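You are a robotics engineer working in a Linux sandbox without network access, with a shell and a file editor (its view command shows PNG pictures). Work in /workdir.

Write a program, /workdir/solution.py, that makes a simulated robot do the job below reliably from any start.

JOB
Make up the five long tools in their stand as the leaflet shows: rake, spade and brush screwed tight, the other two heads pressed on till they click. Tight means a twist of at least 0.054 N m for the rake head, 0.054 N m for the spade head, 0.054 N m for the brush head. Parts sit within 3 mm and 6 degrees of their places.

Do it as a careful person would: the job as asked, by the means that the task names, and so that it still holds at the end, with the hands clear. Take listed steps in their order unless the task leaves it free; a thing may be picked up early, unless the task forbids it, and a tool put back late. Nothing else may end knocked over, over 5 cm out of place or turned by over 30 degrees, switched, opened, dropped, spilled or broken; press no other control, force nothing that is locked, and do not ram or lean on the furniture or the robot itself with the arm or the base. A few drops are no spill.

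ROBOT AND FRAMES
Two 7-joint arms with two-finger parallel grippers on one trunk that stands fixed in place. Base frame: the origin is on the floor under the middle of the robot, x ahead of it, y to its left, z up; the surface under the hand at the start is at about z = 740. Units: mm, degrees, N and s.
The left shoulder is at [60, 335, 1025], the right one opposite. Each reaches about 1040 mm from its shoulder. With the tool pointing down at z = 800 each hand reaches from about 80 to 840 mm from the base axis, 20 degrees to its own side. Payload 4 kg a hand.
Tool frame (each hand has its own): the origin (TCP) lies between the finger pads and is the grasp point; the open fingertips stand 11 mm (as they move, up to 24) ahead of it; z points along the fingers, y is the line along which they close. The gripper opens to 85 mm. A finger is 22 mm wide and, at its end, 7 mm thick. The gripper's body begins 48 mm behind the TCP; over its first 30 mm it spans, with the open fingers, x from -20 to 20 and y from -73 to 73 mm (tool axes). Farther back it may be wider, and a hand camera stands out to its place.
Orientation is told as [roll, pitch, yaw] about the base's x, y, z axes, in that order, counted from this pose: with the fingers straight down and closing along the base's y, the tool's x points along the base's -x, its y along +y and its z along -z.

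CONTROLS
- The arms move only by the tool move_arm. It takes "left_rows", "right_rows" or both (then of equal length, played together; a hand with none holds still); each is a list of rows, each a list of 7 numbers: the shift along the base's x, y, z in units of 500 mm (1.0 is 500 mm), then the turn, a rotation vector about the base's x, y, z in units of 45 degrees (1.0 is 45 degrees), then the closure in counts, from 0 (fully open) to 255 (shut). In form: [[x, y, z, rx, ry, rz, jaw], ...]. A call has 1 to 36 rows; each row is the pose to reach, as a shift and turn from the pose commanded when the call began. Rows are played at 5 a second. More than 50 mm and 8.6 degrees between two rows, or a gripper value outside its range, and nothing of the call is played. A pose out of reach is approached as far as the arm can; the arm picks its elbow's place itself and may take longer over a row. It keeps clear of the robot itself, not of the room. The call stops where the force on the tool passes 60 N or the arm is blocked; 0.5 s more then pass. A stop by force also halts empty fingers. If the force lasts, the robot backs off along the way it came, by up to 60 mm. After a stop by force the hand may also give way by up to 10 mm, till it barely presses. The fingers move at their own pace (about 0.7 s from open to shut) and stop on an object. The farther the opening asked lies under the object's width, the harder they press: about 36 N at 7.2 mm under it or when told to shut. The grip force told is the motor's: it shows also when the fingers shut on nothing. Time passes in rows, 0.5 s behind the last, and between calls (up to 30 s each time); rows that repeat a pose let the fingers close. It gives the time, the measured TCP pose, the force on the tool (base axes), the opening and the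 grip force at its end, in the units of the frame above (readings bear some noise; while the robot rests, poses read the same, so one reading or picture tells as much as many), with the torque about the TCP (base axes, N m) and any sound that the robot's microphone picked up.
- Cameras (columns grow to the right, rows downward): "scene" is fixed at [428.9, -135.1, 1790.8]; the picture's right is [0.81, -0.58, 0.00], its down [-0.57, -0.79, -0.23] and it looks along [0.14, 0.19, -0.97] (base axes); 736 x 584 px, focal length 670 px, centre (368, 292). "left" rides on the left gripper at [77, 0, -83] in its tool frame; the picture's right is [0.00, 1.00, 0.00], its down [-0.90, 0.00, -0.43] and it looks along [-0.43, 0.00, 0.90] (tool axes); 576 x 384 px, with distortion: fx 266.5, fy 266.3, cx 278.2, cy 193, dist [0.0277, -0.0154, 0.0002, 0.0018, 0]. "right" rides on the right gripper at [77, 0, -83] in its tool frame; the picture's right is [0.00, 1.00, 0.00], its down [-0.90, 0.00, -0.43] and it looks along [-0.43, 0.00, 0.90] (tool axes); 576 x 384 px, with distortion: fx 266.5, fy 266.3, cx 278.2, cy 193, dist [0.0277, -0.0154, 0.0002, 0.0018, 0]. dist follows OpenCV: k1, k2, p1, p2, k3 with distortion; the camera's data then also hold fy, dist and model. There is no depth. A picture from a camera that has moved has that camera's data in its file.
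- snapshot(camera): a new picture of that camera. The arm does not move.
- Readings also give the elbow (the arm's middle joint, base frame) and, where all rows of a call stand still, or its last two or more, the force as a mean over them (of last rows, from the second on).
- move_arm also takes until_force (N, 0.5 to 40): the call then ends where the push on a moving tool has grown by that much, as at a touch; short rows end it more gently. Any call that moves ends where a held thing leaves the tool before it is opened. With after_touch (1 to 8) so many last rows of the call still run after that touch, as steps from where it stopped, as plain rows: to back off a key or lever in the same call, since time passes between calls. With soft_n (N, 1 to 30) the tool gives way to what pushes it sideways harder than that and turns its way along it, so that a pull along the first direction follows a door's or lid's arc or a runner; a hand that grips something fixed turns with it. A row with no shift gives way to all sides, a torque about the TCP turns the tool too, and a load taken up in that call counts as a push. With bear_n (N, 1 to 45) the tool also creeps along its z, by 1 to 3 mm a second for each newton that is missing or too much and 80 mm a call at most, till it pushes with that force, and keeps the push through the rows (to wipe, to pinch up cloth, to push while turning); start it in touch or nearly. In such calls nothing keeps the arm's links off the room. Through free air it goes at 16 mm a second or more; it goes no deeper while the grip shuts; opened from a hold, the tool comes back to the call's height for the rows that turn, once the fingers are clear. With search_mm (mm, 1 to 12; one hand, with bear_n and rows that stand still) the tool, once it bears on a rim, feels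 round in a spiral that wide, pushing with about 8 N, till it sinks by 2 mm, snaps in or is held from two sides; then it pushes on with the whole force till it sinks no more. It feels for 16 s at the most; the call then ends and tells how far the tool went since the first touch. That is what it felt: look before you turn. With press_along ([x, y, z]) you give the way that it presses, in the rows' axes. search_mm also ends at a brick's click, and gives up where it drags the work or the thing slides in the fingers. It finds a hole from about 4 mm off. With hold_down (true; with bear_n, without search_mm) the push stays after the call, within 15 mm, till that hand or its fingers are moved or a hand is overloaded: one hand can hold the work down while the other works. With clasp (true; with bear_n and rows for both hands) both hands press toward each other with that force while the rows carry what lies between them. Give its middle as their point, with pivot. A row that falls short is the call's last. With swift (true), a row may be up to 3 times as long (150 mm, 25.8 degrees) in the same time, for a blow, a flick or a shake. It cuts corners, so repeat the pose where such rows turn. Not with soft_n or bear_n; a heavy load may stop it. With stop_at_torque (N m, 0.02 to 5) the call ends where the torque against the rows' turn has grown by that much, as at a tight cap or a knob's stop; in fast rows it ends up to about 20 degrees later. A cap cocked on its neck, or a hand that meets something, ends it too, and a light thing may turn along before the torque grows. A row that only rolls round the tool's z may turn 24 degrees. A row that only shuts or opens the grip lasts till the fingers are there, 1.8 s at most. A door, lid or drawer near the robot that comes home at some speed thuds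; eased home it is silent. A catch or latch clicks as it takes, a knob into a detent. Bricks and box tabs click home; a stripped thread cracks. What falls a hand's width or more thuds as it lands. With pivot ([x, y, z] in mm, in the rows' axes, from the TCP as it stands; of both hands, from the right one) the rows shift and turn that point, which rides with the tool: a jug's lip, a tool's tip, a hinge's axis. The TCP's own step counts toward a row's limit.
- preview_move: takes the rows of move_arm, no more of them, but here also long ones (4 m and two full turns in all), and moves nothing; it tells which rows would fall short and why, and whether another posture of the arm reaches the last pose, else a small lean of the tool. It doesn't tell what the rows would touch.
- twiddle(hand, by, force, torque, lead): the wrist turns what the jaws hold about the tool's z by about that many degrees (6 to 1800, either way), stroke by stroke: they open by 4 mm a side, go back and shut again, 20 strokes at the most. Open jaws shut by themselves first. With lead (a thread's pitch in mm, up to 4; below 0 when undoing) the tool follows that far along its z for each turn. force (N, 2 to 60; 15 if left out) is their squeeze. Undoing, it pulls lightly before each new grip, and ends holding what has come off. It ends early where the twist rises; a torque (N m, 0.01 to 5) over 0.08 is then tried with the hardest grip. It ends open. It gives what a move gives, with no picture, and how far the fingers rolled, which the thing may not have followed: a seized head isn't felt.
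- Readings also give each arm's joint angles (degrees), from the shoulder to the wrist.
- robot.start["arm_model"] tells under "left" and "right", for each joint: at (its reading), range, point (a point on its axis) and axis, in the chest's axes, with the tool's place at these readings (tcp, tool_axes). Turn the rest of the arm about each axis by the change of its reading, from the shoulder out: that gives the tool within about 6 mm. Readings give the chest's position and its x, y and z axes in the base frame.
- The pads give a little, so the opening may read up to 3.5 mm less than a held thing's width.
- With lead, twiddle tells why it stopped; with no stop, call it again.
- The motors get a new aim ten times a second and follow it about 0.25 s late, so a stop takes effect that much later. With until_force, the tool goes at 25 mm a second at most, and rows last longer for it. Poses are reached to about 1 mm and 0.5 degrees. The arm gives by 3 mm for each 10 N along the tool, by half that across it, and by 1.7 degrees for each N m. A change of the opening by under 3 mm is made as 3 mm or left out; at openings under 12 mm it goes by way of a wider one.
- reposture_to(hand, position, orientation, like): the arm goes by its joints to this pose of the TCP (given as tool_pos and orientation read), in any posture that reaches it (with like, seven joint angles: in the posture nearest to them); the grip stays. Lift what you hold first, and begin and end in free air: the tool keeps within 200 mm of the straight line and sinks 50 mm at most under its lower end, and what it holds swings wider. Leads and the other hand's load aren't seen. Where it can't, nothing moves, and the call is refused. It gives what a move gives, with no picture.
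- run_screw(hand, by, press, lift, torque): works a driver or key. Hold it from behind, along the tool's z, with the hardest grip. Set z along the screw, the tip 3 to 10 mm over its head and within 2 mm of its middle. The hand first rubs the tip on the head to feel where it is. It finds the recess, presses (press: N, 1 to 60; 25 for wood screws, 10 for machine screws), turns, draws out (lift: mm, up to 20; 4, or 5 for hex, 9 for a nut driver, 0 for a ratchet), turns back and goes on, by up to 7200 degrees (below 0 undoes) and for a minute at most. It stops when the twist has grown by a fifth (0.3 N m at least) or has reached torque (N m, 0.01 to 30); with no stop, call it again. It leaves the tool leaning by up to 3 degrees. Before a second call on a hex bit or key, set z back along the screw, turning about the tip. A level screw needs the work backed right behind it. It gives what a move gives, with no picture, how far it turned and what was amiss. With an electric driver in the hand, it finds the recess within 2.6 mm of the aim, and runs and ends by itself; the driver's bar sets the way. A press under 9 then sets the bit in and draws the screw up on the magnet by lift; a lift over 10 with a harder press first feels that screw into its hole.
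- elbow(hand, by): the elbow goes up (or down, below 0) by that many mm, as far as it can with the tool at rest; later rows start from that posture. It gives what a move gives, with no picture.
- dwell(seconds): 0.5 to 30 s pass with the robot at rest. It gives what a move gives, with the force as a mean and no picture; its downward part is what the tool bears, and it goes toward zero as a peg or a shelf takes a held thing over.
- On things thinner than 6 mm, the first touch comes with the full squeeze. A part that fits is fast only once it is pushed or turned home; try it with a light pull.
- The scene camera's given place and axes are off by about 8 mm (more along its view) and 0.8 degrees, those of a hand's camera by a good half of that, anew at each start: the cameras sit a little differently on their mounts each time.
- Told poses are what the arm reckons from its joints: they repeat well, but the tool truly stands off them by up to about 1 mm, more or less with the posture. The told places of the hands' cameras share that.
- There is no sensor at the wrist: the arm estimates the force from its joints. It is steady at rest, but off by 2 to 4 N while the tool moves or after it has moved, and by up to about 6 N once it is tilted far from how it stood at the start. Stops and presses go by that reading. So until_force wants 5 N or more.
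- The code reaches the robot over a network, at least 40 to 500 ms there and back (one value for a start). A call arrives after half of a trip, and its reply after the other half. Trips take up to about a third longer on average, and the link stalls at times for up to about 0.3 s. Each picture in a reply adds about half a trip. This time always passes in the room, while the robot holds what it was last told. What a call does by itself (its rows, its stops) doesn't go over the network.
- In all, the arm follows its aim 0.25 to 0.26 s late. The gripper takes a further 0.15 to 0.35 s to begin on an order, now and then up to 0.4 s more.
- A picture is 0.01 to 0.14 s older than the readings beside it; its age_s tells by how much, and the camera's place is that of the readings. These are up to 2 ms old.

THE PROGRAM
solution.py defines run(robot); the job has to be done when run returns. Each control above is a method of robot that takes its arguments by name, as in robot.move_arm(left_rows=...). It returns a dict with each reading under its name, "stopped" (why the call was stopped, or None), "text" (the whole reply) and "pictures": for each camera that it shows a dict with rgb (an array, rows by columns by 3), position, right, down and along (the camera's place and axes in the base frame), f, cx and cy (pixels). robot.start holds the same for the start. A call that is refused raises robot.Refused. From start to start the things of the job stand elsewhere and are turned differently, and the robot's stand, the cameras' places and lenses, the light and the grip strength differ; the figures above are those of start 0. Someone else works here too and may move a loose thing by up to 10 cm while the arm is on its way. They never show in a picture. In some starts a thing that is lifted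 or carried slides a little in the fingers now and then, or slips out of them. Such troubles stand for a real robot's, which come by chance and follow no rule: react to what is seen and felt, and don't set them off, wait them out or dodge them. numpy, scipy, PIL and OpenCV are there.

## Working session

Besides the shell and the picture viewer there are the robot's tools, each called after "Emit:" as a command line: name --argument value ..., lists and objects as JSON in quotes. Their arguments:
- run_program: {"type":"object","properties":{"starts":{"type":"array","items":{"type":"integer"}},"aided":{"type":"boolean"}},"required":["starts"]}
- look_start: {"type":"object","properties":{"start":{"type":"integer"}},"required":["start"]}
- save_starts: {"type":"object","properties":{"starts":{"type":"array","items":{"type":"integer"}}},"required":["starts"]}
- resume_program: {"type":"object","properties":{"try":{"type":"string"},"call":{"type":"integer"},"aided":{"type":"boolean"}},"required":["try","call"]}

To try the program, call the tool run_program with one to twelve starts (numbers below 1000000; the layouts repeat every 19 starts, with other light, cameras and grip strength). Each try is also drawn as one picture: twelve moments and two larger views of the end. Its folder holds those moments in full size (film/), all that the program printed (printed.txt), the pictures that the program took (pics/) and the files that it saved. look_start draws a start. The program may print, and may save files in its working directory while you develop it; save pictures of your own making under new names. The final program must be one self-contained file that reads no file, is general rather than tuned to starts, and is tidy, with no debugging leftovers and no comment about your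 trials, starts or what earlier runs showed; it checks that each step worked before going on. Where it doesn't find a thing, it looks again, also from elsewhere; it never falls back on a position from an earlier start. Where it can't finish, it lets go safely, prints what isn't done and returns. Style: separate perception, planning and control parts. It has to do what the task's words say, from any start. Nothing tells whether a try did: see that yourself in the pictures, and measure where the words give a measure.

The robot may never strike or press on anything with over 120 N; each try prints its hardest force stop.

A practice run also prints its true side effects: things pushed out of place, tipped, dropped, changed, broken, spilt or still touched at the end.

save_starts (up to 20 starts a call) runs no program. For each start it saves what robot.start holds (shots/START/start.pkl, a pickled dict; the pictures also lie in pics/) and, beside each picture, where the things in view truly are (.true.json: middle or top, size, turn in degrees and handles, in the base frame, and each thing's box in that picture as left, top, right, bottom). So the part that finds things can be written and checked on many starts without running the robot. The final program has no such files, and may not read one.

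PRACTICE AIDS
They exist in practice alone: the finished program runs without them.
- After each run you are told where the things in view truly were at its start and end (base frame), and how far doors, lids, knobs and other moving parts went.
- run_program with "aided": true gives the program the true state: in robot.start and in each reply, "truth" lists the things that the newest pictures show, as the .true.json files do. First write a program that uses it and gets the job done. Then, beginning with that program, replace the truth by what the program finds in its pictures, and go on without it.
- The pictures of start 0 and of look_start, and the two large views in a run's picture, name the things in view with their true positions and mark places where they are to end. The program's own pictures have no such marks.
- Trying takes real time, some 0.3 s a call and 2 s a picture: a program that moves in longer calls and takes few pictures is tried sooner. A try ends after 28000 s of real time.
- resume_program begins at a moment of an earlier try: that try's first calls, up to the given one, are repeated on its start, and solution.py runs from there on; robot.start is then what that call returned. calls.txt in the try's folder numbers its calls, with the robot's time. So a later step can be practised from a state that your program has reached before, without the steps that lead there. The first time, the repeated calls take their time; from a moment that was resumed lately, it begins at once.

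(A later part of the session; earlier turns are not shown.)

```bash
cd /workdir; cat src/s2_stand.py src/s4_parts.py src/p1_space.py
```

```text
# ======================================================================================================
# Perception: the stand, the cameras' true places, and the bounds of the workplace
# ======================================================================================================

# The step in tone from the stand's wood to each of its dots, and to a hole.
DOT_STEPS = unit([[0.15, -0.8, -0.45], [0.2, 0.45, -0.45], [-0.85, 0.05, -0.05], [-0.7, -0.05, 0.7], [0.15, 0.45, 0.9]])
HOLE_STEP = unit([-1.0, -0.9, -0.6])
MARKS = [(np.array([(slot - 2) * HOLE_PITCH, DOT_ROW, 0.6]), DOT_STEPS[slot]) for slot in SLOTS] + \
        [(np.array([(slot - 2) * HOLE_PITCH, HOLE_ROW, 0.0]), HOLE_STEP) for slot in SLOTS]
BARE_WOOD = 17.0    # of the table's top, round the mat
CELL = 2.0
XS, YS = np.arange(300.0, 1040.0, CELL), np.arange(-560.0, 740.0, CELL)


def blend(pictures, z, maps_of):
    """Maps over the level z, as a mean of the pictures' own in which the nearest count most, and where any is known."""
    points, total, weights = grid(XS, YS, z), 0.0, 1e-9
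    for picture in pictures:
        tones, seen = picture.sample(points)
        seen = cv2.erode(seen.astype(np.uint8), np.ones((3, 3)))
        weight = (seen * (300.0 / np.linalg.norm(points - picture.eye.p, axis=-1)) ** 8).astype(np.float32)
        total, weights = total + np.array(maps_of(picture, tones)) * weight, weights + weight
    return total / weights, weights > 1e-4


def find_stand(pictures):
    """Looks all over for the row of dots and holes."""
    def spots(_, tones):
        middle = cv2.blur(tones, (5, 5))
        steps = np.array([middle - shifted(cv2.blur(tones, (2, 2)), *(6.5 * heading(a)[:2])) for a in range(0, 360, 45)])
        return [np.sort(steps @ np.float32(step), axis=0)[1].clip(0.0, 0.3) for step in (*DOT_STEPS, HOLE_STEP)]

    maps = [cv2.GaussianBlur(cv2.dilate(image, np.ones((2, 2))), (0, 0), 1.0)
            for image in blend(pictures, TABLE + STAND_HEIGHT, spots)[0]]
    found = []
    for yaw in np.arange(-180.0, 180.0, 3.0):
        score = sum(shifted(maps[min(i, 5)], *(turn(Z, yaw) @ place / CELL)[:2]) * (1.0 if i < 5 else 0.4)
                    for i, (place, _) in enumerate(MARKS))
        i, j = np.unravel_index(np.argmax(score), score.shape)
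        found.append((score[i, j], XS[i], YS[j], yaw))
    score, x, y, yaw = max(found)
    return Stand(np.array([x, y, TABLE + STAND_HEIGHT]), yaw) if score > 0.45 else None


def stand_marks(picture, stand, span):
    """The dots and empty holes that show, as rows of their place on the stand and their pixel."""
    square = np.array([HOLE_SIDE / 2 * (heading(a) + share * heading(a + 90)) for a in range(0, 360, 90)
                       for share in np.linspace(-0.7, 0.7, 6)])
    shapes = [(DOT_RADIUS * turned_body((0, 1)), turned_body((0, 1))),
              (square, np.repeat([heading(a) for a in range(0, 360, 90)], 6, axis=0))]
    marks = []
    for i, (place, step) in enumerate(MARKS):
        rim, outward = shapes[i >= 5]
        pixels = picture.project(stand.pose.world(place + rim))
        across = unit(picture.project(stand.pose.world(place + rim + 0.1 * outward)) - pixels)

        def steps(offsets):
            (inside, seen), (outside, also_seen) = (picture.read(pixels + offsets[:, None] + side * across) for side in (-1, 1))
            return (inside - outside) @ step * (seen & also_seen)

        size = picture.pixel_size(stand.pose.world(place))
        offset = search(lambda offsets: np.sqrt(steps(offsets).clip(0.0, None)).mean(axis=1), [span / size] * 2, [1.5] * 2, 0.1)
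        if np.percentile(steps(offset[None]), 12) > 0.1:
            marks.append([*place, *(picture.project(stand.pose.world(place)) + offset)])
    return np.array(marks).reshape(-1, 5)


def adjust(pictures, stand, span, fix=None):
    """Fits the stand, and with `fix` also the camera's correction, to the marks. Gives (stand, fix, marks used)."""
    marks = [stand_marks(picture, stand, span) for picture in pictures]

    def errors(values):
        pose = Stand(stand.top + values[:3], stand.yaw + values[3]).pose
        eyes = [picture.eye if fix is None else picture.corrected(values[4:]) for picture in pictures]
        return [picture.project(pose.world(seen[:, :3]), eye) - seen[:, 3:] for picture, seen, eye in zip(pictures, marks, eyes)]

    def residuals(values):
        height = stand.top[2] + values[2] - TABLE - STAND_HEIGHT
        doubts = [*values[:2] / 100, 2.0 * values[3]] if fix is None else values[4:] / 30
        return np.r_[np.concatenate(errors(values)).ravel(), 0.35 * height, doubts]

    values = least_squares(residuals, np.r_[np.zeros(4), [] if fix is None else fix], loss="cauchy", f_scale=0.7).x
    used = int((np.linalg.norm(np.concatenate(errors(values)), axis=1) < 1.2).sum())
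    return Stand(stand.top + values[:3], stand.yaw + values[3]), values[4:], used


def calibrate(pictures, stand):
    """A camera's correction and the stand's place as its arm sees it; None if the views of the stand are too poor."""
    fix = np.zeros(6)
    for span in (12.0, 4.0):
        stand, fix, used = adjust(pictures, stand, span, fix)
        for picture in pictures:
            picture.correct(np.r_[fix, 0.0, 0.0, 0.0])
    return (fix, stand) if used >= 20 else None


def mean_stand(stands):
    x, y, _ = np.mean([stand.top for stand in stands], axis=0)
    return Stand(np.array([x, y, TABLE + STAND_HEIGHT]), bearing(sum(heading(stand.yaw) for stand in stands)))


def refit_stand(picture, world):
    """The stand's place if it still is about where it was, else None."""
    stand, _, used = adjust([picture.behind(tool_corners(world), 1.0)], world.stand, 9.0)
    return stand if used >= 2 else None


def find_limits(pictures, world):
    """The world with the table's edge, the wall, the neighbour's mat and the leaflet, as far as they show."""
    def shades(picture, tones):
        return np.moveaxis((tones - picture.grey(world.stand)) @ SHADES, -1, 0)

    def mat_ends(share, places, start, way):
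        """The first of the places, going one way from the start, where hardly any of the grey mat shows."""
        beyond = places[(share < 0.15) & (way * (places - start) > 0)]
        return beyond[::way][0] if len(beyond) else places[::way][-1]

    (light, red, yellow), known = blend([p.behind([stand_corners(world.stand)], 6.0) for p in pictures], TABLE, shades)
    mat, (x, y, _) = known & (red + yellow < 0.13) & (light > -0.7), world.stand.top
    across = mat[(XS > 480) & (XS < 780)].mean(axis=0)
    along = mat[:, (YS > y - 250) & (YS < y + 400)].mean(axis=1)
    return replace(world, wall=mat_ends(across, YS, y + 170, 1) + BARE_WOOD, border=mat_ends(across, YS, y - 170, -1),
                   front=mat_ends(along, XS, x - 60, -1) - BARE_WOOD, leaflet=find_leaflet(light, known) or world.leaflet)


def find_leaflet(light, known):
    """Its foot is a long straight edge with white paper behind it."""
    rise = (shifted(light, 1.5, 0) + shifted(light, 4, 0) - shifted(light, -1.5, 0) - shifted(light, -4, 0)) / 2
    rise = (rise.clip(0.0, 0.25) * (shifted(light, 2, 0) > 0.05) * shifted(known, 4, 0) * shifted(known, -4, 0))
    found = []
    for lean in np.arange(-25.0, 25.1, 0.5):
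        slope = -np.tan(np.radians(lean))
        level = cv2.warpAffine(rise.astype(np.float32), np.array([[1, 0, 0], [slope, 1, -slope * len(YS) / 2]]),
                               rise.shape[::-1], flags=cv2.WARP_INVERSE_MAP | cv2.INTER_LINEAR)
        score = cv2.blur(level, (round(2 * LEAFLET_HALF * np.cos(np.radians(lean)) / CELL), 1)) * (XS > 650)[:, None]
        i, j = np.unravel_index(np.argmax(score), score.shape)
        found.append((score[i, j], XS[i] + slope * (YS[j] - YS.mean()), YS[j], lean))
    score, x, y, lean = max(found)
    return (np.array([x, y]), lean, LEAFLET_HALF + 10.0) if score > 0.13 else None


# ======================================================================================================
# Perception: parts on the table, in the hand and in the stand
# ======================================================================================================

FAINT, FAIR, CLEAR = 0.3, 0.4, 0.5  # qualities of a fit: under the first it is none, over the last it is beyond doubt


def motion(about, shifts, turns):
    """A batch of rigid motions, as a function of points; the turns are rotation vectors in degrees."""
    R = Rotation.from_rotvec(turns, degrees=True).as_matrix()
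    return lambda points: (points - about) @ R.transpose(0, 2, 1) + (about + shifts)[:, None]


def fit_part(views, part, about, freedoms, spans, bodies=None, caution=0.0):
    """Moves a part till its outline suits the views, which are (picture, the mat's tone) pairs. Each of the
    freedoms is a shift and a turn about a point, worth about 1 mm. With caution, it moves no farther than the
    views give cause for. Gives (quality from 0 to 1, part)."""
    freedoms, bodies = np.array(freedoms, float), bodies or bodies_at(part)
    size = min(picture.pixel_size(part.middle) for picture, _ in views)
    spacing = max(2.0 * size, np.ptp(np.concatenate([corners for _, corners in bodies]), axis=0).max() / 50)
    outlines = [Outline.of(bodies, picture.eye.p, spacing) for picture, _ in views]

    def moves(offsets):
        return motion(about, *np.hsplit(offsets @ freedoms, 2))

    def quality(offsets):
        good, weight = map(np.hstack, zip(*(o.match(*view, moves(offsets)) for o, view in zip(outlines, views))))
        return (good * weight).sum(axis=1) / np.maximum(weight.sum(axis=1), 0.5 * outlines[0].weights.sum())

    best = search(lambda offsets: quality(offsets) - caution * np.linalg.norm(offsets, axis=1),
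                  spans, [np.clip(2.0 * size, 1.0, 1.5)] * len(spans), 0.2)
    score, nudges = float(quality(best[None])[0]), np.eye(len(spans) + 1, len(spans), -1)
    for _ in range(6):
        gaps, weight = map(np.hstack, zip(*(o.gaps(view[0], moves(best + nudges)) for o, view in zip(outlines, views))))
        slopes, weight = gaps[1:] - gaps[0], weight / (1 + np.square(gaps[0] / 0.6)) / (weight.sum() + 1e-6)
        stiffness = (slopes * weight) @ slopes.T + (caution / 5 + 1e-3) * np.eye(len(spans))
        best = best - np.linalg.solve(stiffness, (slopes * weight) @ gaps[0] + caution / 5 * best).clip(-1.5, 1.5)
    shift, twist = np.split(best @ freedoms, 2)
    pose = part.pose.turned(Rotation.from_rotvec(twist, degrees=True).as_matrix(), about).shifted(shift)
    return score, Part(part.kind, pose)


def slide(direction):
    return [*direction, 0.0, 0.0, 0.0]


def swivel(axis, radius):
    return [0.0, 0.0, 0.0, *np.degrees(axis / radius)]


def table_views(pictures, world):
    """The pictures less what the stand and its tools hide, each with the mat's tone."""
    hiding = [stand_corners(world.stand), *tool_corners(world)]
    return [(picture.behind(hiding, 3.0), picture.grey(world.stand)) for picture in pictures]


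def fit_loose(views, part, span):
    """Fits a part on the table in the two views that show it best."""
    def merit(view):
        seen = view[0].sample(np.concatenate(corners_of([part]))[None])[1].mean()
        return seen ** 3 / np.linalg.norm(view[0].eye.p - part.middle) ** 2

    views = sorted(views, key=merit, reverse=True)[:2]
    views = [view for view in views if merit(view) >= 0.35 * merit(views[0])]
    if part.upright:
        return fit_part(views, part, part.middle, [slide(X), slide(Y)], [span, span])
    along = heading(bearing(part.axis))
    freedoms = [slide(along), slide(np.cross(Z, along)), swivel(Z, part.kind.length / 2)]
    quality, part = fit_part(views, part, part.middle, freedoms, [span + part.kind.length / 40, span, 3.0])
    return quality * (0.8 if part.kind is FERRULE else 1.0), part   # its plain outline suits too much else


def candidates(views, world, shapes):
    """Likely places of parts; the shapes are those parts at the origin, pointing along x."""
    materials = sorted({material for shape in shapes for material, _ in bodies_of(shape.kind)})
    greys = {picture: grey for picture, grey in views}

    def maps_of(picture, tones):
        edges = [edginess(shifted(tones, i, j) - shifted(tones, -i, -j)) for i, j in ((1, 0), (1, 1), (0, 1), (-1, 1))]
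        return edges + [likeness(tones - greys[picture], MATERIALS[material]) for material in materials]

    maps, known = blend(list(greys), TABLE + 8.0, maps_of)
    foot, lean, half = world.leaflet
    places = grid(XS, YS, 0.0)
    sheet = Pose(np.array([*foot, 0.0]), turn(Z, lean)).local(places)
    allowed = known & ((sheet[..., 0] < -4.0) | (np.abs(sheet[..., 1]) > half)) & (places[..., 0] > world.front - 15.0) \
        & (places[..., 1] < world.wall - 5.0) & (places[..., 1] > world.border - 130.0)
    busy = cv2.blur(maps[:4].mean(axis=0), (13, 13)) * allowed
    for shape in shapes:
        material, corners = bodies_at(shape)[0]
        anchor = corners.mean(axis=0) * [1, 1, 0]
        rank = cv2.blur(maps[4 + materials.index(material)], (5, 5)) * busy
        cells = np.argpartition(-rank.ravel(), 3000)[:3000]
        outline = Outline.of(bodies_at(shape), [0.0, 0.0, 1e4], max(3.0, shape.kind.length / 25))
        layers = [4 + [MATERIALS[m] for m in materials].index(tuple(map(tuple, r))) for r in outline.ranges]
        directions = [0.0] if shape.upright else np.arange(0.0, 360.0, 4.0 if shape.kind.role == "handle" else 12.0)

        def looked_up(layer, points, direction):
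            i, j = ((points - anchor) @ turn(Z, direction).T / CELL).round().astype(int).T[:2]
            return maps.take(cells[:, None] + (np.array(layer) * len(XS) + i) * len(YS) + j, mode="clip")

        scores = []
        for direction in directions:
            bins = np.round([(bearing(n) + direction) / 45.0 for n in outline.outward]).astype(int) % 4
            colours = looked_up(layers, outline.inner, direction)
            scores.append((looked_up(bins, outline.points, direction) * (0.3 + 0.7 * colours)).mean(axis=1))
        spots, best = places.reshape(-1, 3)[cells], np.max(scores, axis=0)
        for _ in range(14 if shape.kind is FERRULE else 2 if shape.kind.role == "handle" else 5):
            k = np.argmax(best)
            spin_by = turn(Z, directions[np.argmax(scores, axis=0)[k]])
            yield Part(shape.kind, shape.pose.turned(spin_by, anchor).shifted(spots[k] - anchor))
            best[np.linalg.norm(spots - spots[k], axis=1) < 14.0] = -1.0


def find_parts(pictures, world, wanted):
    """(quality, part) for those of the wanted kinds, one entry for each part, that show on the table."""
    if not wanted or not pictures:
        return []
    views = table_views(pictures, world)
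    shapes = [Part.lying(kind, np.zeros(2), 0.0) for kind in dict.fromkeys(wanted)]
    shapes += [Part.standing(FERRULE, TABLE * Z)] if FERRULE in wanted else []
    fits = [fit_loose(views, part, 3.0) for part in candidates(views, world, shapes)]
    sites = []      # each holds the fits that are rivals for one spot, the best first
    for quality, part in sorted(fits, key=lambda fit: fit[0], reverse=True):
        if quality > FAINT and part.middle[0] > world.front - 8.0:
            site = next((site for site in sites if gap_between(part, site[0][1]) < 9.0), None)
            sites.append([(quality, part)]) if site is None else site.append((quality, part))
    table = [[next((fit for fit in site if fit[1].kind is kind), (0.0, None)) for site in sites] for kind in wanted]
    merits = np.reshape([[fit[0] ** 2 for fit in row] for row in table], (len(wanted), len(sites)))
    chosen = linear_sum_assignment(merits, maximize=True)
    return [table[i][j] for i, j in zip(*chosen) if table[i][j][1] is not None]


def gap_between(a, b):
    """The least distance between the axes of two parts."""
    first, second = (np.linspace(part.at(4.0), part.at(part.kind.length - 4.0), 25) for part in (a, b))
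    return np.linalg.norm(first[:, None] - second, axis=-1).min()


def refit_loose(picture, world, part):
    """(quality, part) for a part on the table, from close by."""
    return fit_loose(table_views([picture], world), part, 7.0)


def refit_held(picture, held):
    """(quality, part in the tool's frame) for a held part, which may have slid or swung between the pads.
    In the hand's shade its colours tell nothing, and only a handle is long enough to show how far off it is."""
    part, (x, y, z), views = held.carried_to(picture.tool), picture.tool.R.T, [(picture, None)]
    upward = np.cross(y, unit(part.middle - picture.eye.p))
    quality, seen = fit_part(views, part, part.middle, [slide(y), slide(upward)], [3.0, 9.0], caution=0.005)
    if part.kind.role == "handle":
        part = Part(part.kind, part.pose.shifted((seen.middle - part.middle) @ y * y))
        bodies = bodies_at(part) + [(COLOURS[part.kind.slot], part.pose.world(box(8.0, 8.0, GRIP_LENGTH, GRIP_LENGTH)))]
        freedoms = [slide(x), slide(z), swivel(y, 70.0), slide(y)]
        quality, seen = fit_part(views, part, part.at(70.0), freedoms, [10.0, 5.0, 6.0, 0.0], bodies, caution=0.01)
    return quality, seen.held_by(picture.tool)


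def refit_seated(picture, world, kind, slot):
    """(quality, how far above its home) for a part in the stand; a blade may face any way."""
    home = world.stand.seated(kind, slot)
    views, freedoms = [(picture, picture.grey(world.stand))], [slide(Z), slide(home.pose.R[:, 1])]
    fits = [fit_part(views, Part.standing(kind, home.pose.p, world.stand.inward + facing), home.pose.p, freedoms,
                     [9.0, 2.0], caution=0.005) for facing in (range(0, 180, 20) if kind in (RAKE, SPADE) else [0])]
    quality, part = max(fits, key=lambda fit: fit[0])
    return quality, part.pose.p[2] - home.pose.p[2]


# ======================================================================================================
# Planning: the robot's shape, the room it has, and its postures
# ======================================================================================================

FINGER_HALF_WIDTH, FINGER_THICKNESS = 11.0, 7.0
CAMERA_PLACE = np.array([77.0, 0.0, -83.0])


def fingertip(opening):
    """How far the fingertips stand ahead of the TCP: they swing back as they open."""
    return np.sqrt(57.15 ** 2 - (opening / 2 - 5.0) ** 2) - 32.5


def finger_links(opening):
    """The (y, z) of the two joints of a finger's outer link."""
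    return (opening / 2 + 18 + 0.06 * opening, fingertip(opening) - 48), (55 + 0.11 * opening, -65 - 0.35 * opening)


def beads(a, b, radius, count):
    """Spheres (x, y, z, radius) in a row."""
    return np.c_[np.linspace(a, b, count), np.full(count, radius)]


@lru_cache(maxsize=None)
def hand_shape(opening):
    """The hand as spheres in the tool's frame."""
    h, tip = opening / 2, fingertip(opening)
    knee, heel = finger_links(opening)
    finger = [beads([x, h + y, tip - back], [x, h + y, tip - 37], 1.5, 7)
              for x in (-9.5, -3.0, 3.0, 9.5) for y, back in ((1.5, 1.5), (5.5, 1.5), (8.5, 7.0))]
    for x in (-1, 1):
        finger += [beads([7 * x, *knee], [7 * x, *heel], 7.5, 7), beads([6 * x, *heel], [6 * x, 30, -92], 9, 4),
                   beads([13 * x, h + 7, tip - 44], [13 * x, 13, -80], 7.5, 7)]
    finger = np.concatenate(finger)
    body = [beads([0, -12, -68], [0, 12, -68], 21, 2), beads([0, -22, -92], [0, 22, -92], 26, 2),
            beads([0, 0, -122], [0, 0, -180], 42, 4), beads([0, 0, -205], [0, 0, -310], 50, 4),
            beads([83, 0, -101], [83, 0, -101], 22, 1), beads([48, 0, -121], [64, 0, -114], 10, 2),
            beads([57, -28, -158], [57, 28, -158], 23, 4), beads([-38, 0, -102], [-38, 0, -102], 26, 1)]
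    return np.concatenate([finger, finger * [1, -1, 1, 1], *body])


def part_shape(part):
    """A part as spheres."""
    kind = part.kind
    if kind.role == "handle":
        return np.r_[beads(part.at(6), part.at(74), 11, 7), beads(part.at(85), part.at(157), 4.5, 10)]
    if kind.role == "ferrule":
        return beads(part.middle, part.middle, 10, 1)
    return np.r_[beads(part.at(6), part.at(12), 8, 2), beads(part.at(26), part.at(kind.length - 9), kind.bulk[0], 3)]


def placed(spheres, p, R):
    """Spheres of the tool's frame at one tool pose or at an array of them."""
    centres = spheres[:, :3] @ np.swapaxes(R, -1, -2) + p[..., None, :]
    return np.concatenate([centres, np.broadcast_to(spheres[:, 3:], centres.shape[:-1] + (1,))], -1)


def arm_shape(joints):
    """Upper arm and forearm as spheres, from the joints' points."""
    shoulder, elbow, wrist = (joints[..., i, None, :] for i in (1, 3, 5))
    share = np.linspace(0.25, 1.0, 6)[:, None]
    centres = np.concatenate([shoulder + share * (elbow - shoulder), elbow + share * (wrist - elbow)], -2)
    return np.concatenate([centres, np.full(centres.shape[:-1] + (1,), 62.0)], -1)


def block(pose, low, high, rounding=0.0):
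    """An obstacle: the box between two corners of a frame, grown all round by `rounding`."""
    low, high = np.array(low, float), np.array(high, float)
    return pose.world((low + high) / 2), pose.R, (high - low) / 2, rounding


def part_blocks(part):
    kind, (w, t) = part.kind, part.kind.bulk
    if kind.role == "handle":
        return [block(part.pose, [-t, -w, 0], [t, w, GRIP_LENGTH]),
                block(part.pose, [0, 0, GRIP_LENGTH], [0, 0, kind.length - SHAFT_RADIUS], SHAFT_RADIUS)]
    if kind.role == "ferrule":
        return [block(part.pose, [-3, -3, 4], [3, 3, kind.length - 4], 5.0)]
    return [block(part.pose, [-3, -3, 3], [3, 3, 16], 4.0),
            block(part.pose, [3 - t, 3 - w, 19], [t - 3, w - 3, kind.length - 2], 3.0)]


def stand_block(stand):
    return block(stand.pose, [*-STAND_HALF, -STAND_HEIGHT], [*STAND_HALF, 0.0])


def room_blocks(world):
    floor = Pose(np.zeros(3), np.eye(3))
    foot, lean, half = world.leaflet
    sheet = Pose(np.array([*foot, TABLE]), turn(Z, lean) @ turn(Y, 90.0 - LEAFLET_SLOPE))
    return [block(floor, [world.front - 20, -2000, 0], [2000, 2000, TABLE - 8]),
            block(floor, [-1000, world.wall, 0], [2000, 2000, 3000], 10.0),
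            block(floor, [world.front, -2000, 0], [2000, world.border - 150, TABLE + 170]),
            block(floor, [-200, -430, 0], [160, 430, 900], 10.0),
            block(sheet, [0, -half, -50], [150, half, LEAFLET_LENGTH], 6.0)]


def obstacles(world):
    blocks = room_blocks(world) + [b for part in world.loose for b in part_blocks(part)]
    if world.stand is not None:
        blocks += [stand_block(world.stand)] + [b for part in world.in_stand() for b in part_blocks(part)]
    return blocks


def arm_blocks(chain, q):
    """An arm at rest, as an obstacle for the other one."""
    p, R, joints, _ = chain.forward(q)
    hand = np.r_[beads([0, 0, -20], [0, 0, -20], 75, 1), beads([25, 0, -100], [0, 0, -260], 85, 3)]
    return [(ball[:3], np.eye(3), np.zeros(3), ball[3]) for ball in np.r_[placed(hand, p, R), arm_shape(joints)[2:]]]


class Space:
    """Tells how much room there is between spheres and a set of obstacles."""

    def __init__(self, blocks):
        centres, R, self.half, self.rounding = (np.array(column, np.float32) for column in zip(*blocks))
        self.axes = R.transpose(1, 2, 0).reshape(3, -1)
        self.offsets = np.einsum("mi,mij->jm", centres, R)

    def room(self, spheres):
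        spheres = spheres.astype(np.float32)
        local = (spheres[..., :3] @ self.axes).reshape(spheres.shape[:-1] + self.offsets.shape) - self.offsets
        out = np.abs(local) - self.half.T
        distance = np.sqrt(np.square(np.maximum(out, 0)).sum(-2)) + np.minimum(out.max(-2), 0) - self.rounding
        return (distance.min(-1) - spheres[..., 3]).min(-1)
```

```bash
cd /workdir; cat src/kin.py src/p2_motion.py src/p3_plans.py
```

```text
def spin(axis, rad):
    """Rotation matrices about one axis, for an array of angles."""
    k = np.array([[0, -axis[2], axis[1]], [axis[2], 0, -axis[0]], [-axis[1], axis[0], 0]])
    rad = np.asarray(rad)[..., None, None]
    return np.eye(3) + np.sin(rad) * k + (1 - np.cos(rad)) * (k @ k)


class Chain:
    """Kinematics of one arm, which points straight up when all joints are at zero."""

    def __init__(self, model, chest):
        self.low, self.high = np.array(model["range"], float).T
        self.points, self.axes = np.array(model["point"]) + chest, unit(model["axis"])
        self.tcp, self.tool = np.array(model["tcp"]) + chest, np.array(model["tool_axes"]).T
        self.tcp, self.tool, self.points, self.axes = self.forward(-np.array(model["at"], float))
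        self.signs = np.sign(self.axes.sum(axis=1))
        self.shoulder = self.points[1]
        self.upper, self.fore, self.hand = np.diff([*self.points[1::2, 2], self.tcp[2]])

    def forward(self, q):
        """Tool place, tool axes, joint points and joint axes, for one posture or an array of them."""
        q = np.radians(q)
        R, t = np.broadcast_to(np.eye(3), q.shape[:-1] + (3, 3)), np.zeros(q.shape[:-1] + (3,))
        points, axes = [], []
        for i in range(7):
            points.append(R @ self.points[i] + t)
            axes.append(R @ self.axes[i])
            R = R @ spin(self.axes[i], q[..., i])
            t = points[-1] - R @ self.points[i]
        return R @ self.tcp + t, R @ self.tool, np.stack(points, -2), np.stack(axes, -2)

    def stretch(self, pose):
        """How much farther the wrist could still get from the shoulder."""
        return self.upper + self.fore - np.linalg.norm(pose.p - self.hand * pose.R[:, 2] - self.shoulder)

    def slack(self, q):
        return np.minimum(q - self.low, self.high - q).min(axis=-1)

    def postures(self, pose, swivels=np.radians(np.arange(-100, 101, 10))):
        """Rough postures for a pose: the elbow at each swivel, the wrist bent either way."""
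        wrist = pose.p - self.hand * pose.R[:, 2]
        d = np.linalg.norm(wrist - self.shoulder)
        along = (self.upper ** 2 - self.fore ** 2 + d * d) / (2 * d)
        if abs(along) >= self.upper:
            return np.empty((0, 7))
        n = (wrist - self.shoulder) / d
        up = unit(Z - n * n[2])
        ring = np.outer(np.cos(swivels), up) + np.outer(np.sin(swivels), np.cross(n, up))
        upper = n * along + ring * np.sqrt(self.upper ** 2 - along ** 2)
        R, angles = np.eye(3), []
        for link in (upper, n * d - upper):
            v = unit(np.einsum("...ji,...j->...i", R, link))
            angles += [np.arctan2(v[:, 1], v[:, 0]), np.arccos(v[:, 2])]
            R = R @ spin(Z, angles[-2]) @ spin(Y, angles[-1])
        M = R.transpose(0, 2, 1) @ pose.R @ self.tool.T
        q = [np.stack(angles + [np.arctan2(s * M[:, 1, 2], s * M[:, 0, 2]), s * np.arccos(M[:, 2, 2].clip(-1, 1)),
                                np.arctan2(s * M[:, 2, 1], -s * M[:, 2, 0])], 1) for s in (1, -1)]
        return np.degrees(np.concatenate(q)) * self.signs

    def settle(self, q, pose, rounds=12):
        """The postures nearest to q that reach the pose, and whether each got there."""
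        q = np.array(q, float)
        for _ in range(rounds):
            p, R, points, axes = self.forward(q)
            twist = Rotation.from_matrix(pose.R @ np.swapaxes(R, -1, -2)).as_rotvec()
            error = np.concatenate([pose.p - p, 300 * twist], -1)
            if np.abs(error).max() < 0.05:
                break
            J = np.concatenate([np.cross(axes, p[..., None, :] - points), 300 * axes], -1)
            weights = np.linalg.solve(np.swapaxes(J, -1, -2) @ J + 25 * np.eye(6), error[..., None])
            q = q + np.degrees((J @ weights)[..., 0]).clip(-20, 20)
        return q, np.abs(error).max(axis=-1) < 1.0


class Reach:
    """Postures and routes for one arm, with one shape of hand and load, among one set of obstacles."""

    def __init__(self, chain, blocks, opening, load=None):
        self.chain, self.space = chain, Space(blocks)
        self.shape = hand_shape(round(opening))
        if load is not None:
            self.shape = np.r_[self.shape, part_shape(load)]

    def hand_room(self, poses):
        p, R = np.array([pose.p for pose in poses]), np.array([pose.R for pose in poses])
        return float(self.space.room(placed(self.shape, p, R)).min())

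    def room(self, q):
        p, R, joints, _ = self.chain.forward(q)
        return self.space.room(np.concatenate([placed(self.shape, p, R), arm_shape(joints)], -2))

    def postures(self, poses, near=None):
        """(cost, posture) for the first pose from which the arm can go on through the others, the best first."""
        chain = self.chain
        if min(chain.stretch(pose) for pose in poses) < 10.0:
            return []
        q = chain.postures(poses[0])
        q = q[chain.slack(q) > 5.0]
        cost, good, first = 0.3 * np.abs(q[:, 2]), np.ones(len(q), bool), None
        for pose in poses if len(q) else ():
            q, there = chain.settle(q, pose)
            first = q if first is None else first
            slack, room = chain.slack(q), self.space.room(arm_shape(chain.forward(q)[2]))
            good &= there & (slack > 5.0) & (room > 5.0)
            strain = np.maximum(25 - slack, 0) + np.maximum(25 - np.abs(q[:, 5]), 0) + np.maximum(40 - room, 0) / 2
            cost = cost + 2 * strain / len(poses)
        if near is not None and len(q):
            cost = cost + 0.1 * np.abs(first - near).sum(axis=1)
        return [(cost[i], first[i]) for i in np.argsort(cost) if good[i]]

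    def route(self, start, goal):
        """Postures that lead from one posture to another in short legs and touch nothing, or None."""
        if np.abs(goal - start).max() < 1.5:
            return []
        need = min(10.0, self.room(start) - 1.0, self.room(goal) - 1.0)
        exits, entries = self._detours(start, need), self._detours(goal, need)
        ways = sorted(((a + b + np.linalg.norm(pa - pb), i, j) for i, (a, pa, _) in enumerate(exits)
                       for j, (b, pb, _) in enumerate(entries)))
        for _, i, j in ways:
            a, b = exits[i][2], entries[j][2]
            middle = self._legs(a[-1] if a else start, b[-1] if b else goal, need)
            if middle is not None:
                return a + middle + (b[-2::-1] + [goal] if b else [])
        return None

    def _detours(self, q, need):
        """(length, end, legs) of the clear ways from a posture up and back into more open air."""
        p, R = self.chain.forward(q)[:2]
        high = max(TABLE + 260 - p[2], 30.0)
        ways = [(0.0, p, [])]
        for shift in ([0, 0, 60], [-70, 0, 20], [0, 0, high], [-70, 0, high], [-140, 0, 60], [0, 0, high + 70]):
            pose = Pose(p + shift, R)
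            end, there = self.chain.settle(q, pose) if self.chain.stretch(pose) > 5.0 else (q, False)
            legs = self._legs(q, end, need) if there else None
            if legs is not None:
                ways.append((np.linalg.norm(shift), pose.p, legs))
        return ways

    def _legs(self, start, goal, need):
        """Blends the joints but keeps the TCP on the straight line."""
        chain = self.chain
        p0, p1 = chain.forward(start)[0], chain.forward(goal)[0]
        count = max(1, int(np.ceil(max(np.abs(goal - start).max() / 50, np.linalg.norm(p1 - p0) / 300))))
        legs, last = [], start
        for share in np.arange(1, count + 1) / count:
            q = start + share * (goal - start)
            if share < 1.0:
                pose = Pose(p0 + share * (p1 - p0), chain.forward(q)[1])
                bent, there = chain.settle(q, pose)
                q = bent if there and chain.slack(bent) > 3.0 and np.abs(bent - q).max() < 30.0 else q
            steps = np.linspace(last, q, 4 + int(np.abs(q - last).sum() / 4))
            heights = chain.forward(steps)[0][:, 2]
            if chain.slack(q) < 3.0 or heights.min() < min(heights[[0, -1]]) - 35 or self.room(steps).min() < need:
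                return None
            legs.append(q)
            last = q
        return legs


# ======================================================================================================
# Planning: looks, grasps, and the ways into the stand
# ======================================================================================================

CAMERA_AXIS = unit([-0.43, 0.0, 0.90])
STRAIGHT_DOWN = 25.5    # the lean at which a hand's camera looks straight down
TABLE_GAP = 1.5         # left between the fingers and the table
SCREW_OPENING = 22.0


def look_pose(target, distance, camera_side=0.0, lean=STRAIGHT_DOWN):
    R = tool_axes(camera_side, lean)
    return Pose(target - R @ (distance * CAMERA_AXIS + CAMERA_PLACE), R)


def inspection(stand, slot, distance=235.0, side=0.0, lean=62.0):
    """From here the camera sees one whole tool and the marks on the stand."""
    return look_pose(stand.hole(slot) + 55.0 * Z, distance, stand.inward + side, lean)


def between(a, b, count):
    shift, twist = a.way_to(b)
    return [Pose(a.p + share * shift, Rotation.from_rotvec(share * twist, degrees=True).as_matrix() @ a.R)
            for share in np.linspace(0.0, 1.0, count)]


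@dataclass(frozen=True, eq=False)
class Grasp:
    """Where the fingers shut on a part, how wide they come, and how the part then sits in the tool's frame."""
    pose: Pose
    opening: float
    held: Part
    style: tuple
    cost: float

    @property
    def hover(self):
        return self.pose.shifted(-90.0 * self.pose.R[:, 2])

    @property
    def lifted(self):
        return self.pose.shifted(45.0 * Z)


def grasp_of(part, style, cost=0.0):
    """The style is the bearing of the camera from a lying part's tip or a standing part's face, the lean, the
    angle by which the fingers will swing the part into line, and the room between fingers and part."""
    side, lean, askew, play = style
    kind, sin, cos = part.kind, np.sin(np.radians(lean)), np.cos(np.radians(lean))
    tip_height = TABLE_GAP + FINGER_HALF_WIDTH * abs(sin)
    if part.upright:
        facing = bearing(part.pose.R[:, 0]) + side
        part = Part.standing(kind, part.pose.p, facing)
        tip = part.pose.p + heading(facing) * FINGER_HALF_WIDTH * cos * np.sign(lean)
    else:
        direction = bearing(part.axis) + askew
        part, facing = Part.lying(kind, part.middle, direction), direction + side
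        rise, slant = part.at(7)[2] - TABLE - tip_height, sin * np.cos(np.radians(side))
        edge = min((FINGER_HALF_WIDTH - rise * slant) / cos, rise * cos / slant if slant > 0.01 else np.inf)
        tip = part.at(kind.hold) - heading(direction) * edge
    R = tool_axes(facing, lean)
    pose = Pose(np.array([*tip[:2], TABLE + tip_height]) - R[:, 2] * fingertip(kind.width), R)
    return Grasp(pose, kind.width + 2 * play, part.held_by(pose), style, cost)


def fitting_grasps(part):
    """Grasps with which a part can go straight into the stand, the best first."""
    if part.upright:
        styles = [((side, lean, 0.0, play), abs(lean - 38.0) + 4 * (7.0 - play))
                  for lean in (38.0, 46.0, 54.0, 33.0) for side in np.arange(0.0, 360.0, 15.0) for play in (7.0, 4.0)]
    else:
        styles = [((0.0, lean, askew, play), abs(lean + 12.0) + 4 * (6.0 - play))
                  for lean in (-12.0, -5.0, -19.0) for play in (6.0, 4.0) for askew in (0.0, 180.0)[:1 + (part.kind is FERRULE)]]
    return sorted((grasp_of(part, *style) for style in styles), key=lambda grasp: grasp.cost)


def moving_grasps(part):
    """Grasps that only have to bring a part to a better spot on the table."""
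    leans = (12.0, -12.0, 25.0, 38.0, 52.0)
    if part.upright:
        styles = [((side, lean, 0.0, play), abs(lean) / 4 + 4 * (7.0 - play))
                  for lean in leans for side in np.arange(0.0, 360.0, 20.0) for play in (7.0, 4.0)]
    else:
        styles = [((side, lean, askew, play), abs(lean) / 4 + abs(askew) + 2 * (11.0 - play))
                  for lean in leans for side in (0.0, 180.0) for askew in (0.0, 15.0, -15.0, 30.0, -30.0)
                  for play in (11.0, 6.0)]
    return sorted((grasp_of(part, *style) for style in styles), key=lambda grasp: grasp.cost)


def carrying(held, goal):
    """The tool pose that brings a held part to where `goal` is."""
    R = goal.pose.R @ held.pose.R.T
    return Pose(goal.pose.p - R @ held.pose.p, R)


@dataclass(frozen=True, eq=False)
class Fitting:
    """The tool poses of a part's way into the stand."""
    home: Pose
    drop: float         # how far above its home the part is clear of the stand and the handle
    away: np.ndarray    # the level way back from the stand
    swing: float

    @staticmethod
    def of(held, seated, swing):
        seated = Part(seated.kind, seated.pose.turned(turn(Z, swing)))
        drop = {"handle": HOLE_DEPTH, "ferrule": HANDLES[0].length - GRIP_LENGTH, "head": 10.0}[seated.kind.role]
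        return Fitting(carrying(held, seated), drop, -seated.pose.R[:, 0], swing)

    @property
    def above(self):
        return self.home.shifted((self.drop + 6.0) * Z)

    @property
    def entry(self):
        return self.above.shifted(10.0 * Z)

    @property
    def approach(self):
        return self.entry.shifted(55.0 * self.away)

    @property
    def withdrawn(self):
        return self.home.shifted(60.0 * self.away + 15.0 * Z)

    def sighting(self, dot, distance):
        """From here the camera sees both the held part and the marks on the stand."""
        lean = np.degrees(np.arccos(-self.home.R[2, 2]))
        return look_pose(dot, distance, bearing(-self.away), min(lean, 62.0))


@dataclass(frozen=True, eq=False)
class Stroke:
    """A clockwise swing of the level hand round the socket of a head."""
    axis: np.ndarray
    first: float
    last: float

    @property
    def angle(self):
        return self.first - self.last

    def at(self, share):
        R = tool_axes(self.first - share * self.angle, 78.0)
        return Pose(self.axis + 2.0 * Z - R[:, 2] * (fingertip(2 * SOCKET_RADIUS) - 8.0), R)

    def through(self, start, end):
        count = int(np.ceil(abs(end - start) * self.angle / 8.0))
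        return [self.at(share) for share in np.linspace(start, end, count + 1)[1:]]

    @property
    def entry(self):
        return self.at(0.5).shifted(-55.0 * self.at(0.5).R[:, 2])


@dataclass(frozen=True, eq=False)
class Press:
    """The level hand with shut fingers over the top of a head."""
    axis: np.ndarray
    length: float
    side: float

    @property
    def over(self):
        R = tool_axes(self.side, 78.0)
        return Pose(self.axis + (self.length + FINGER_HALF_WIDTH + 14.0) * Z - R[:, 2] * (fingertip(0.0) - 3.0), R)

    @property
    def entry(self):
        return self.over.shifted(-55.0 * heading(self.side))


class Planner:
    """Plans for one arm in the world as it is known, while the other arm rests."""

    def __init__(self, chain, q, world, others=()):
        self.chain, self.q, self.world, self.others = chain, q, world, list(others)

    def reach(self, opening, load=None, world=None):
        return Reach(self.chain, obstacles(world or self.world) + self.others, opening, load)

    def look(self, poses):
        """Postures for those of the poses that are in reach and free for the open hand."""
        reach = self.reach(85.0)
        for pose in poses:
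            if self.chain.stretch(pose) > 10.0 and reach.hand_room([pose]) > 15.0:
                yield from (q for _, q in reach.postures([pose], self.q)[:2])

    def pick(self, part, grasp, margin=2.5):
        """(cost, posture) over the part for a grasp, or None."""
        poses = [grasp.hover, grasp.pose, grasp.lifted]
        if min(self.chain.stretch(pose) for pose in poses) < 10.0:
            return None
        reach = self.reach(grasp.opening, world=self.world.without(part))
        room = reach.hand_room(between(grasp.hover, grasp.pose, 7) + between(grasp.pose, grasp.lifted, 4))
        postures = reach.postures(poses, self.q) if room > margin else []
        return (grasp.cost + postures[0][0] + 5 * max(8.0 - room, 0.0), postures[0][1]) if postures else None

    def fit(self, held, slot, distances=(215.0, 250.0, 290.0)):
        """(cost, fitting, postures to sight it from) for bringing a held part into the stand, or None."""
        kind, world = held.kind, self.world
        near = self.reach(kind.width + 14.0, world=replace(world, fitted={f for f in world.fitted if f[1] != slot}))
        laden, found = self.reach(kind.width, held), []
        for swing in (0.0, 15.0, -15.0, 30.0, -30.0) if kind in (FERRULE, BRUSH, TAMPER) else (0.0,):
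            fitting = Fitting.of(held, world.stand.seated(kind, slot), swing)
            poses = [fitting.approach, fitting.above, fitting.home, fitting.withdrawn]
            for distance in distances if near.hand_room(poses) > 5.0 else ():
                sighting = fitting.sighting(world.stand.dot(slot), distance)
                clear = laden.hand_room([sighting]) > 12.0 and laden.hand_room(between(sighting, poses[0], 6)) > 5.0
                postures = near.postures([sighting, *poses], self.q) if clear else []
                if postures:
                    found.append((postures[0][0] + abs(swing), fitting, [q for _, q in postures]))
                    break
            if found and found[-1][0] < 45.0:
                break
        return min(found, key=lambda plan: plan[0], default=None)

    def pick_and_fit(self, part, slot):
        """(cost, grasp, posture) for the best grasp that takes a part straight into the stand, or None."""
        best, fits = None, {}
        for grasp in fitting_grasps(part):
            if best is not None and grasp.cost > best[0] - 15.0:
                break
            pick, lean = self.pick(part, grasp), grasp.style[1]
            if pick is not None and lean not in fits:
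                fits[lean] = self.fit(grasp.held, slot)
            if pick is not None and fits[lean] is not None and (best is None or pick[0] < best[0]):
                best = (pick[0], grasp, pick[1], fits[lean][0])
        return None if best is None else (best[0] + best[3], best[1], best[2])

    def pick_to_move(self, part):
        """(cost, grasp, posture) for the best grasp that gets a part off its spot, or None."""
        best = None
        for grasp in moving_grasps(part):
            if best is not None and grasp.cost > best[0] - 15.0:
                break
            pick = self.pick(part, grasp)
            if pick is not None and (best is None or pick[0] < best[0]):
                best = (pick[0], grasp, pick[1])
        return best

    def put_down(self, grasp, suits):
        """Yields (part, grasp, posture) for free spots where the part that a grasp took can be let go."""
        world, part = self.world, grasp.held.carried_to(grasp.pose)
        reach, space = self.reach(grasp.opening), Space(obstacles(world)[1:])
        spots = np.array([[x, y, part.middle[2]] for x in np.arange(world.front + 60.0, 760.0, 30.0)
                          for y in np.arange(world.border + 50.0, world.wall - 80.0, 30.0)])
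        spots = spots[spots[:, 0] > world.front + 30.0 + part.kind.length / 2]
        room = space.room(np.c_[spots, np.full(len(spots), part.kind.length / 2)][:, None])
        awkward = np.linalg.norm(spots[:, :2] - [540.0, 0.6 * self.chain.shoulder[1]], axis=1) - 3 * room.clip(0, 60)
        for spot in spots[np.argsort(np.where(room > 15.0, awkward, np.inf))[:min(25, (room > 15.0).sum())]]:
            for direction in (0.0, 45.0, -45.0, 90.0, -90.0, 135.0, -135.0, 180.0):
                spin_by = turn(Z, direction - bearing(part.pose.R[:, 0] if part.upright else part.axis))
                moved = replace(grasp, pose=grasp.pose.turned(spin_by, part.middle).shifted(spot - part.middle))
                poses, there = [moved.lifted, moved.pose, moved.hover], moved.held.carried_to(moved.pose)
                postures = reach.postures(poses, self.q) if reach.hand_room(poses) > 8.0 else []
                if postures and suits(there):
                    yield there, moved, postures[0][1]

    def lead_in(self, slot, side, poses):
        """(cost, posture) for looking at a tool, such that the arm can go on from there through some poses."""
        reach = self.reach(85.0)
        for distance in (235.0, 270.0):
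            view = inspection(self.world.stand, slot, distance, side - self.world.stand.inward)
            postures = reach.postures([view, *poses], self.q) if reach.hand_room([view]) > 15.0 else []
            if postures:
                return postures
        return []

    def screwing(self, head):
        """(cost, stroke, postures to look from) for the widest stroke round a head on its stud, or None."""
        world, axis = self.world, self.world.stand.seated(head, head.slot).pose.p
        reach = self.reach(SCREW_OPENING, world=replace(world, fitted={f for f in world.fitted if f[1] != head.slot}))
        sides = world.stand.inward + np.arange(50.0, -51.0, -5.0)
        poses = [Stroke(axis, side, side).at(0.0) for side in sides]
        free = [reach.hand_room([pose]) > 6.0 and self.chain.stretch(pose) > 10.0 for pose in poses]
        strokes = [Stroke(axis, sides[a], sides[b]) for a in range(len(sides)) for b in range(a + 6, len(sides))
                   if all(free[a:b + 1])]
        for stroke in sorted(strokes, key=lambda stroke: -stroke.angle):
            poses = [stroke.entry, *map(stroke.at, (0.5, 0.0, 0.5, 1.0))]
            postures = self.lead_in(head.slot, stroke.last + stroke.angle / 2, poses)
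            if postures:
                return postures[0][0] - stroke.angle, stroke, [q for _, q in postures]
        return None

    def pressing(self, head):
        """(cost, press, postures to look from) for pressing a head on, or None."""
        axis = self.world.stand.seated(head, head.slot).pose.p
        for side in self.world.stand.inward + np.array([0.0, 20.0, -20.0]):
            press = Press(axis, head.length, side)
            postures = self.lead_in(head.slot, side, [press.entry, press.over])
            if postures:
                return postures[0][0], press, [q for _, q in postures]
        return None
```

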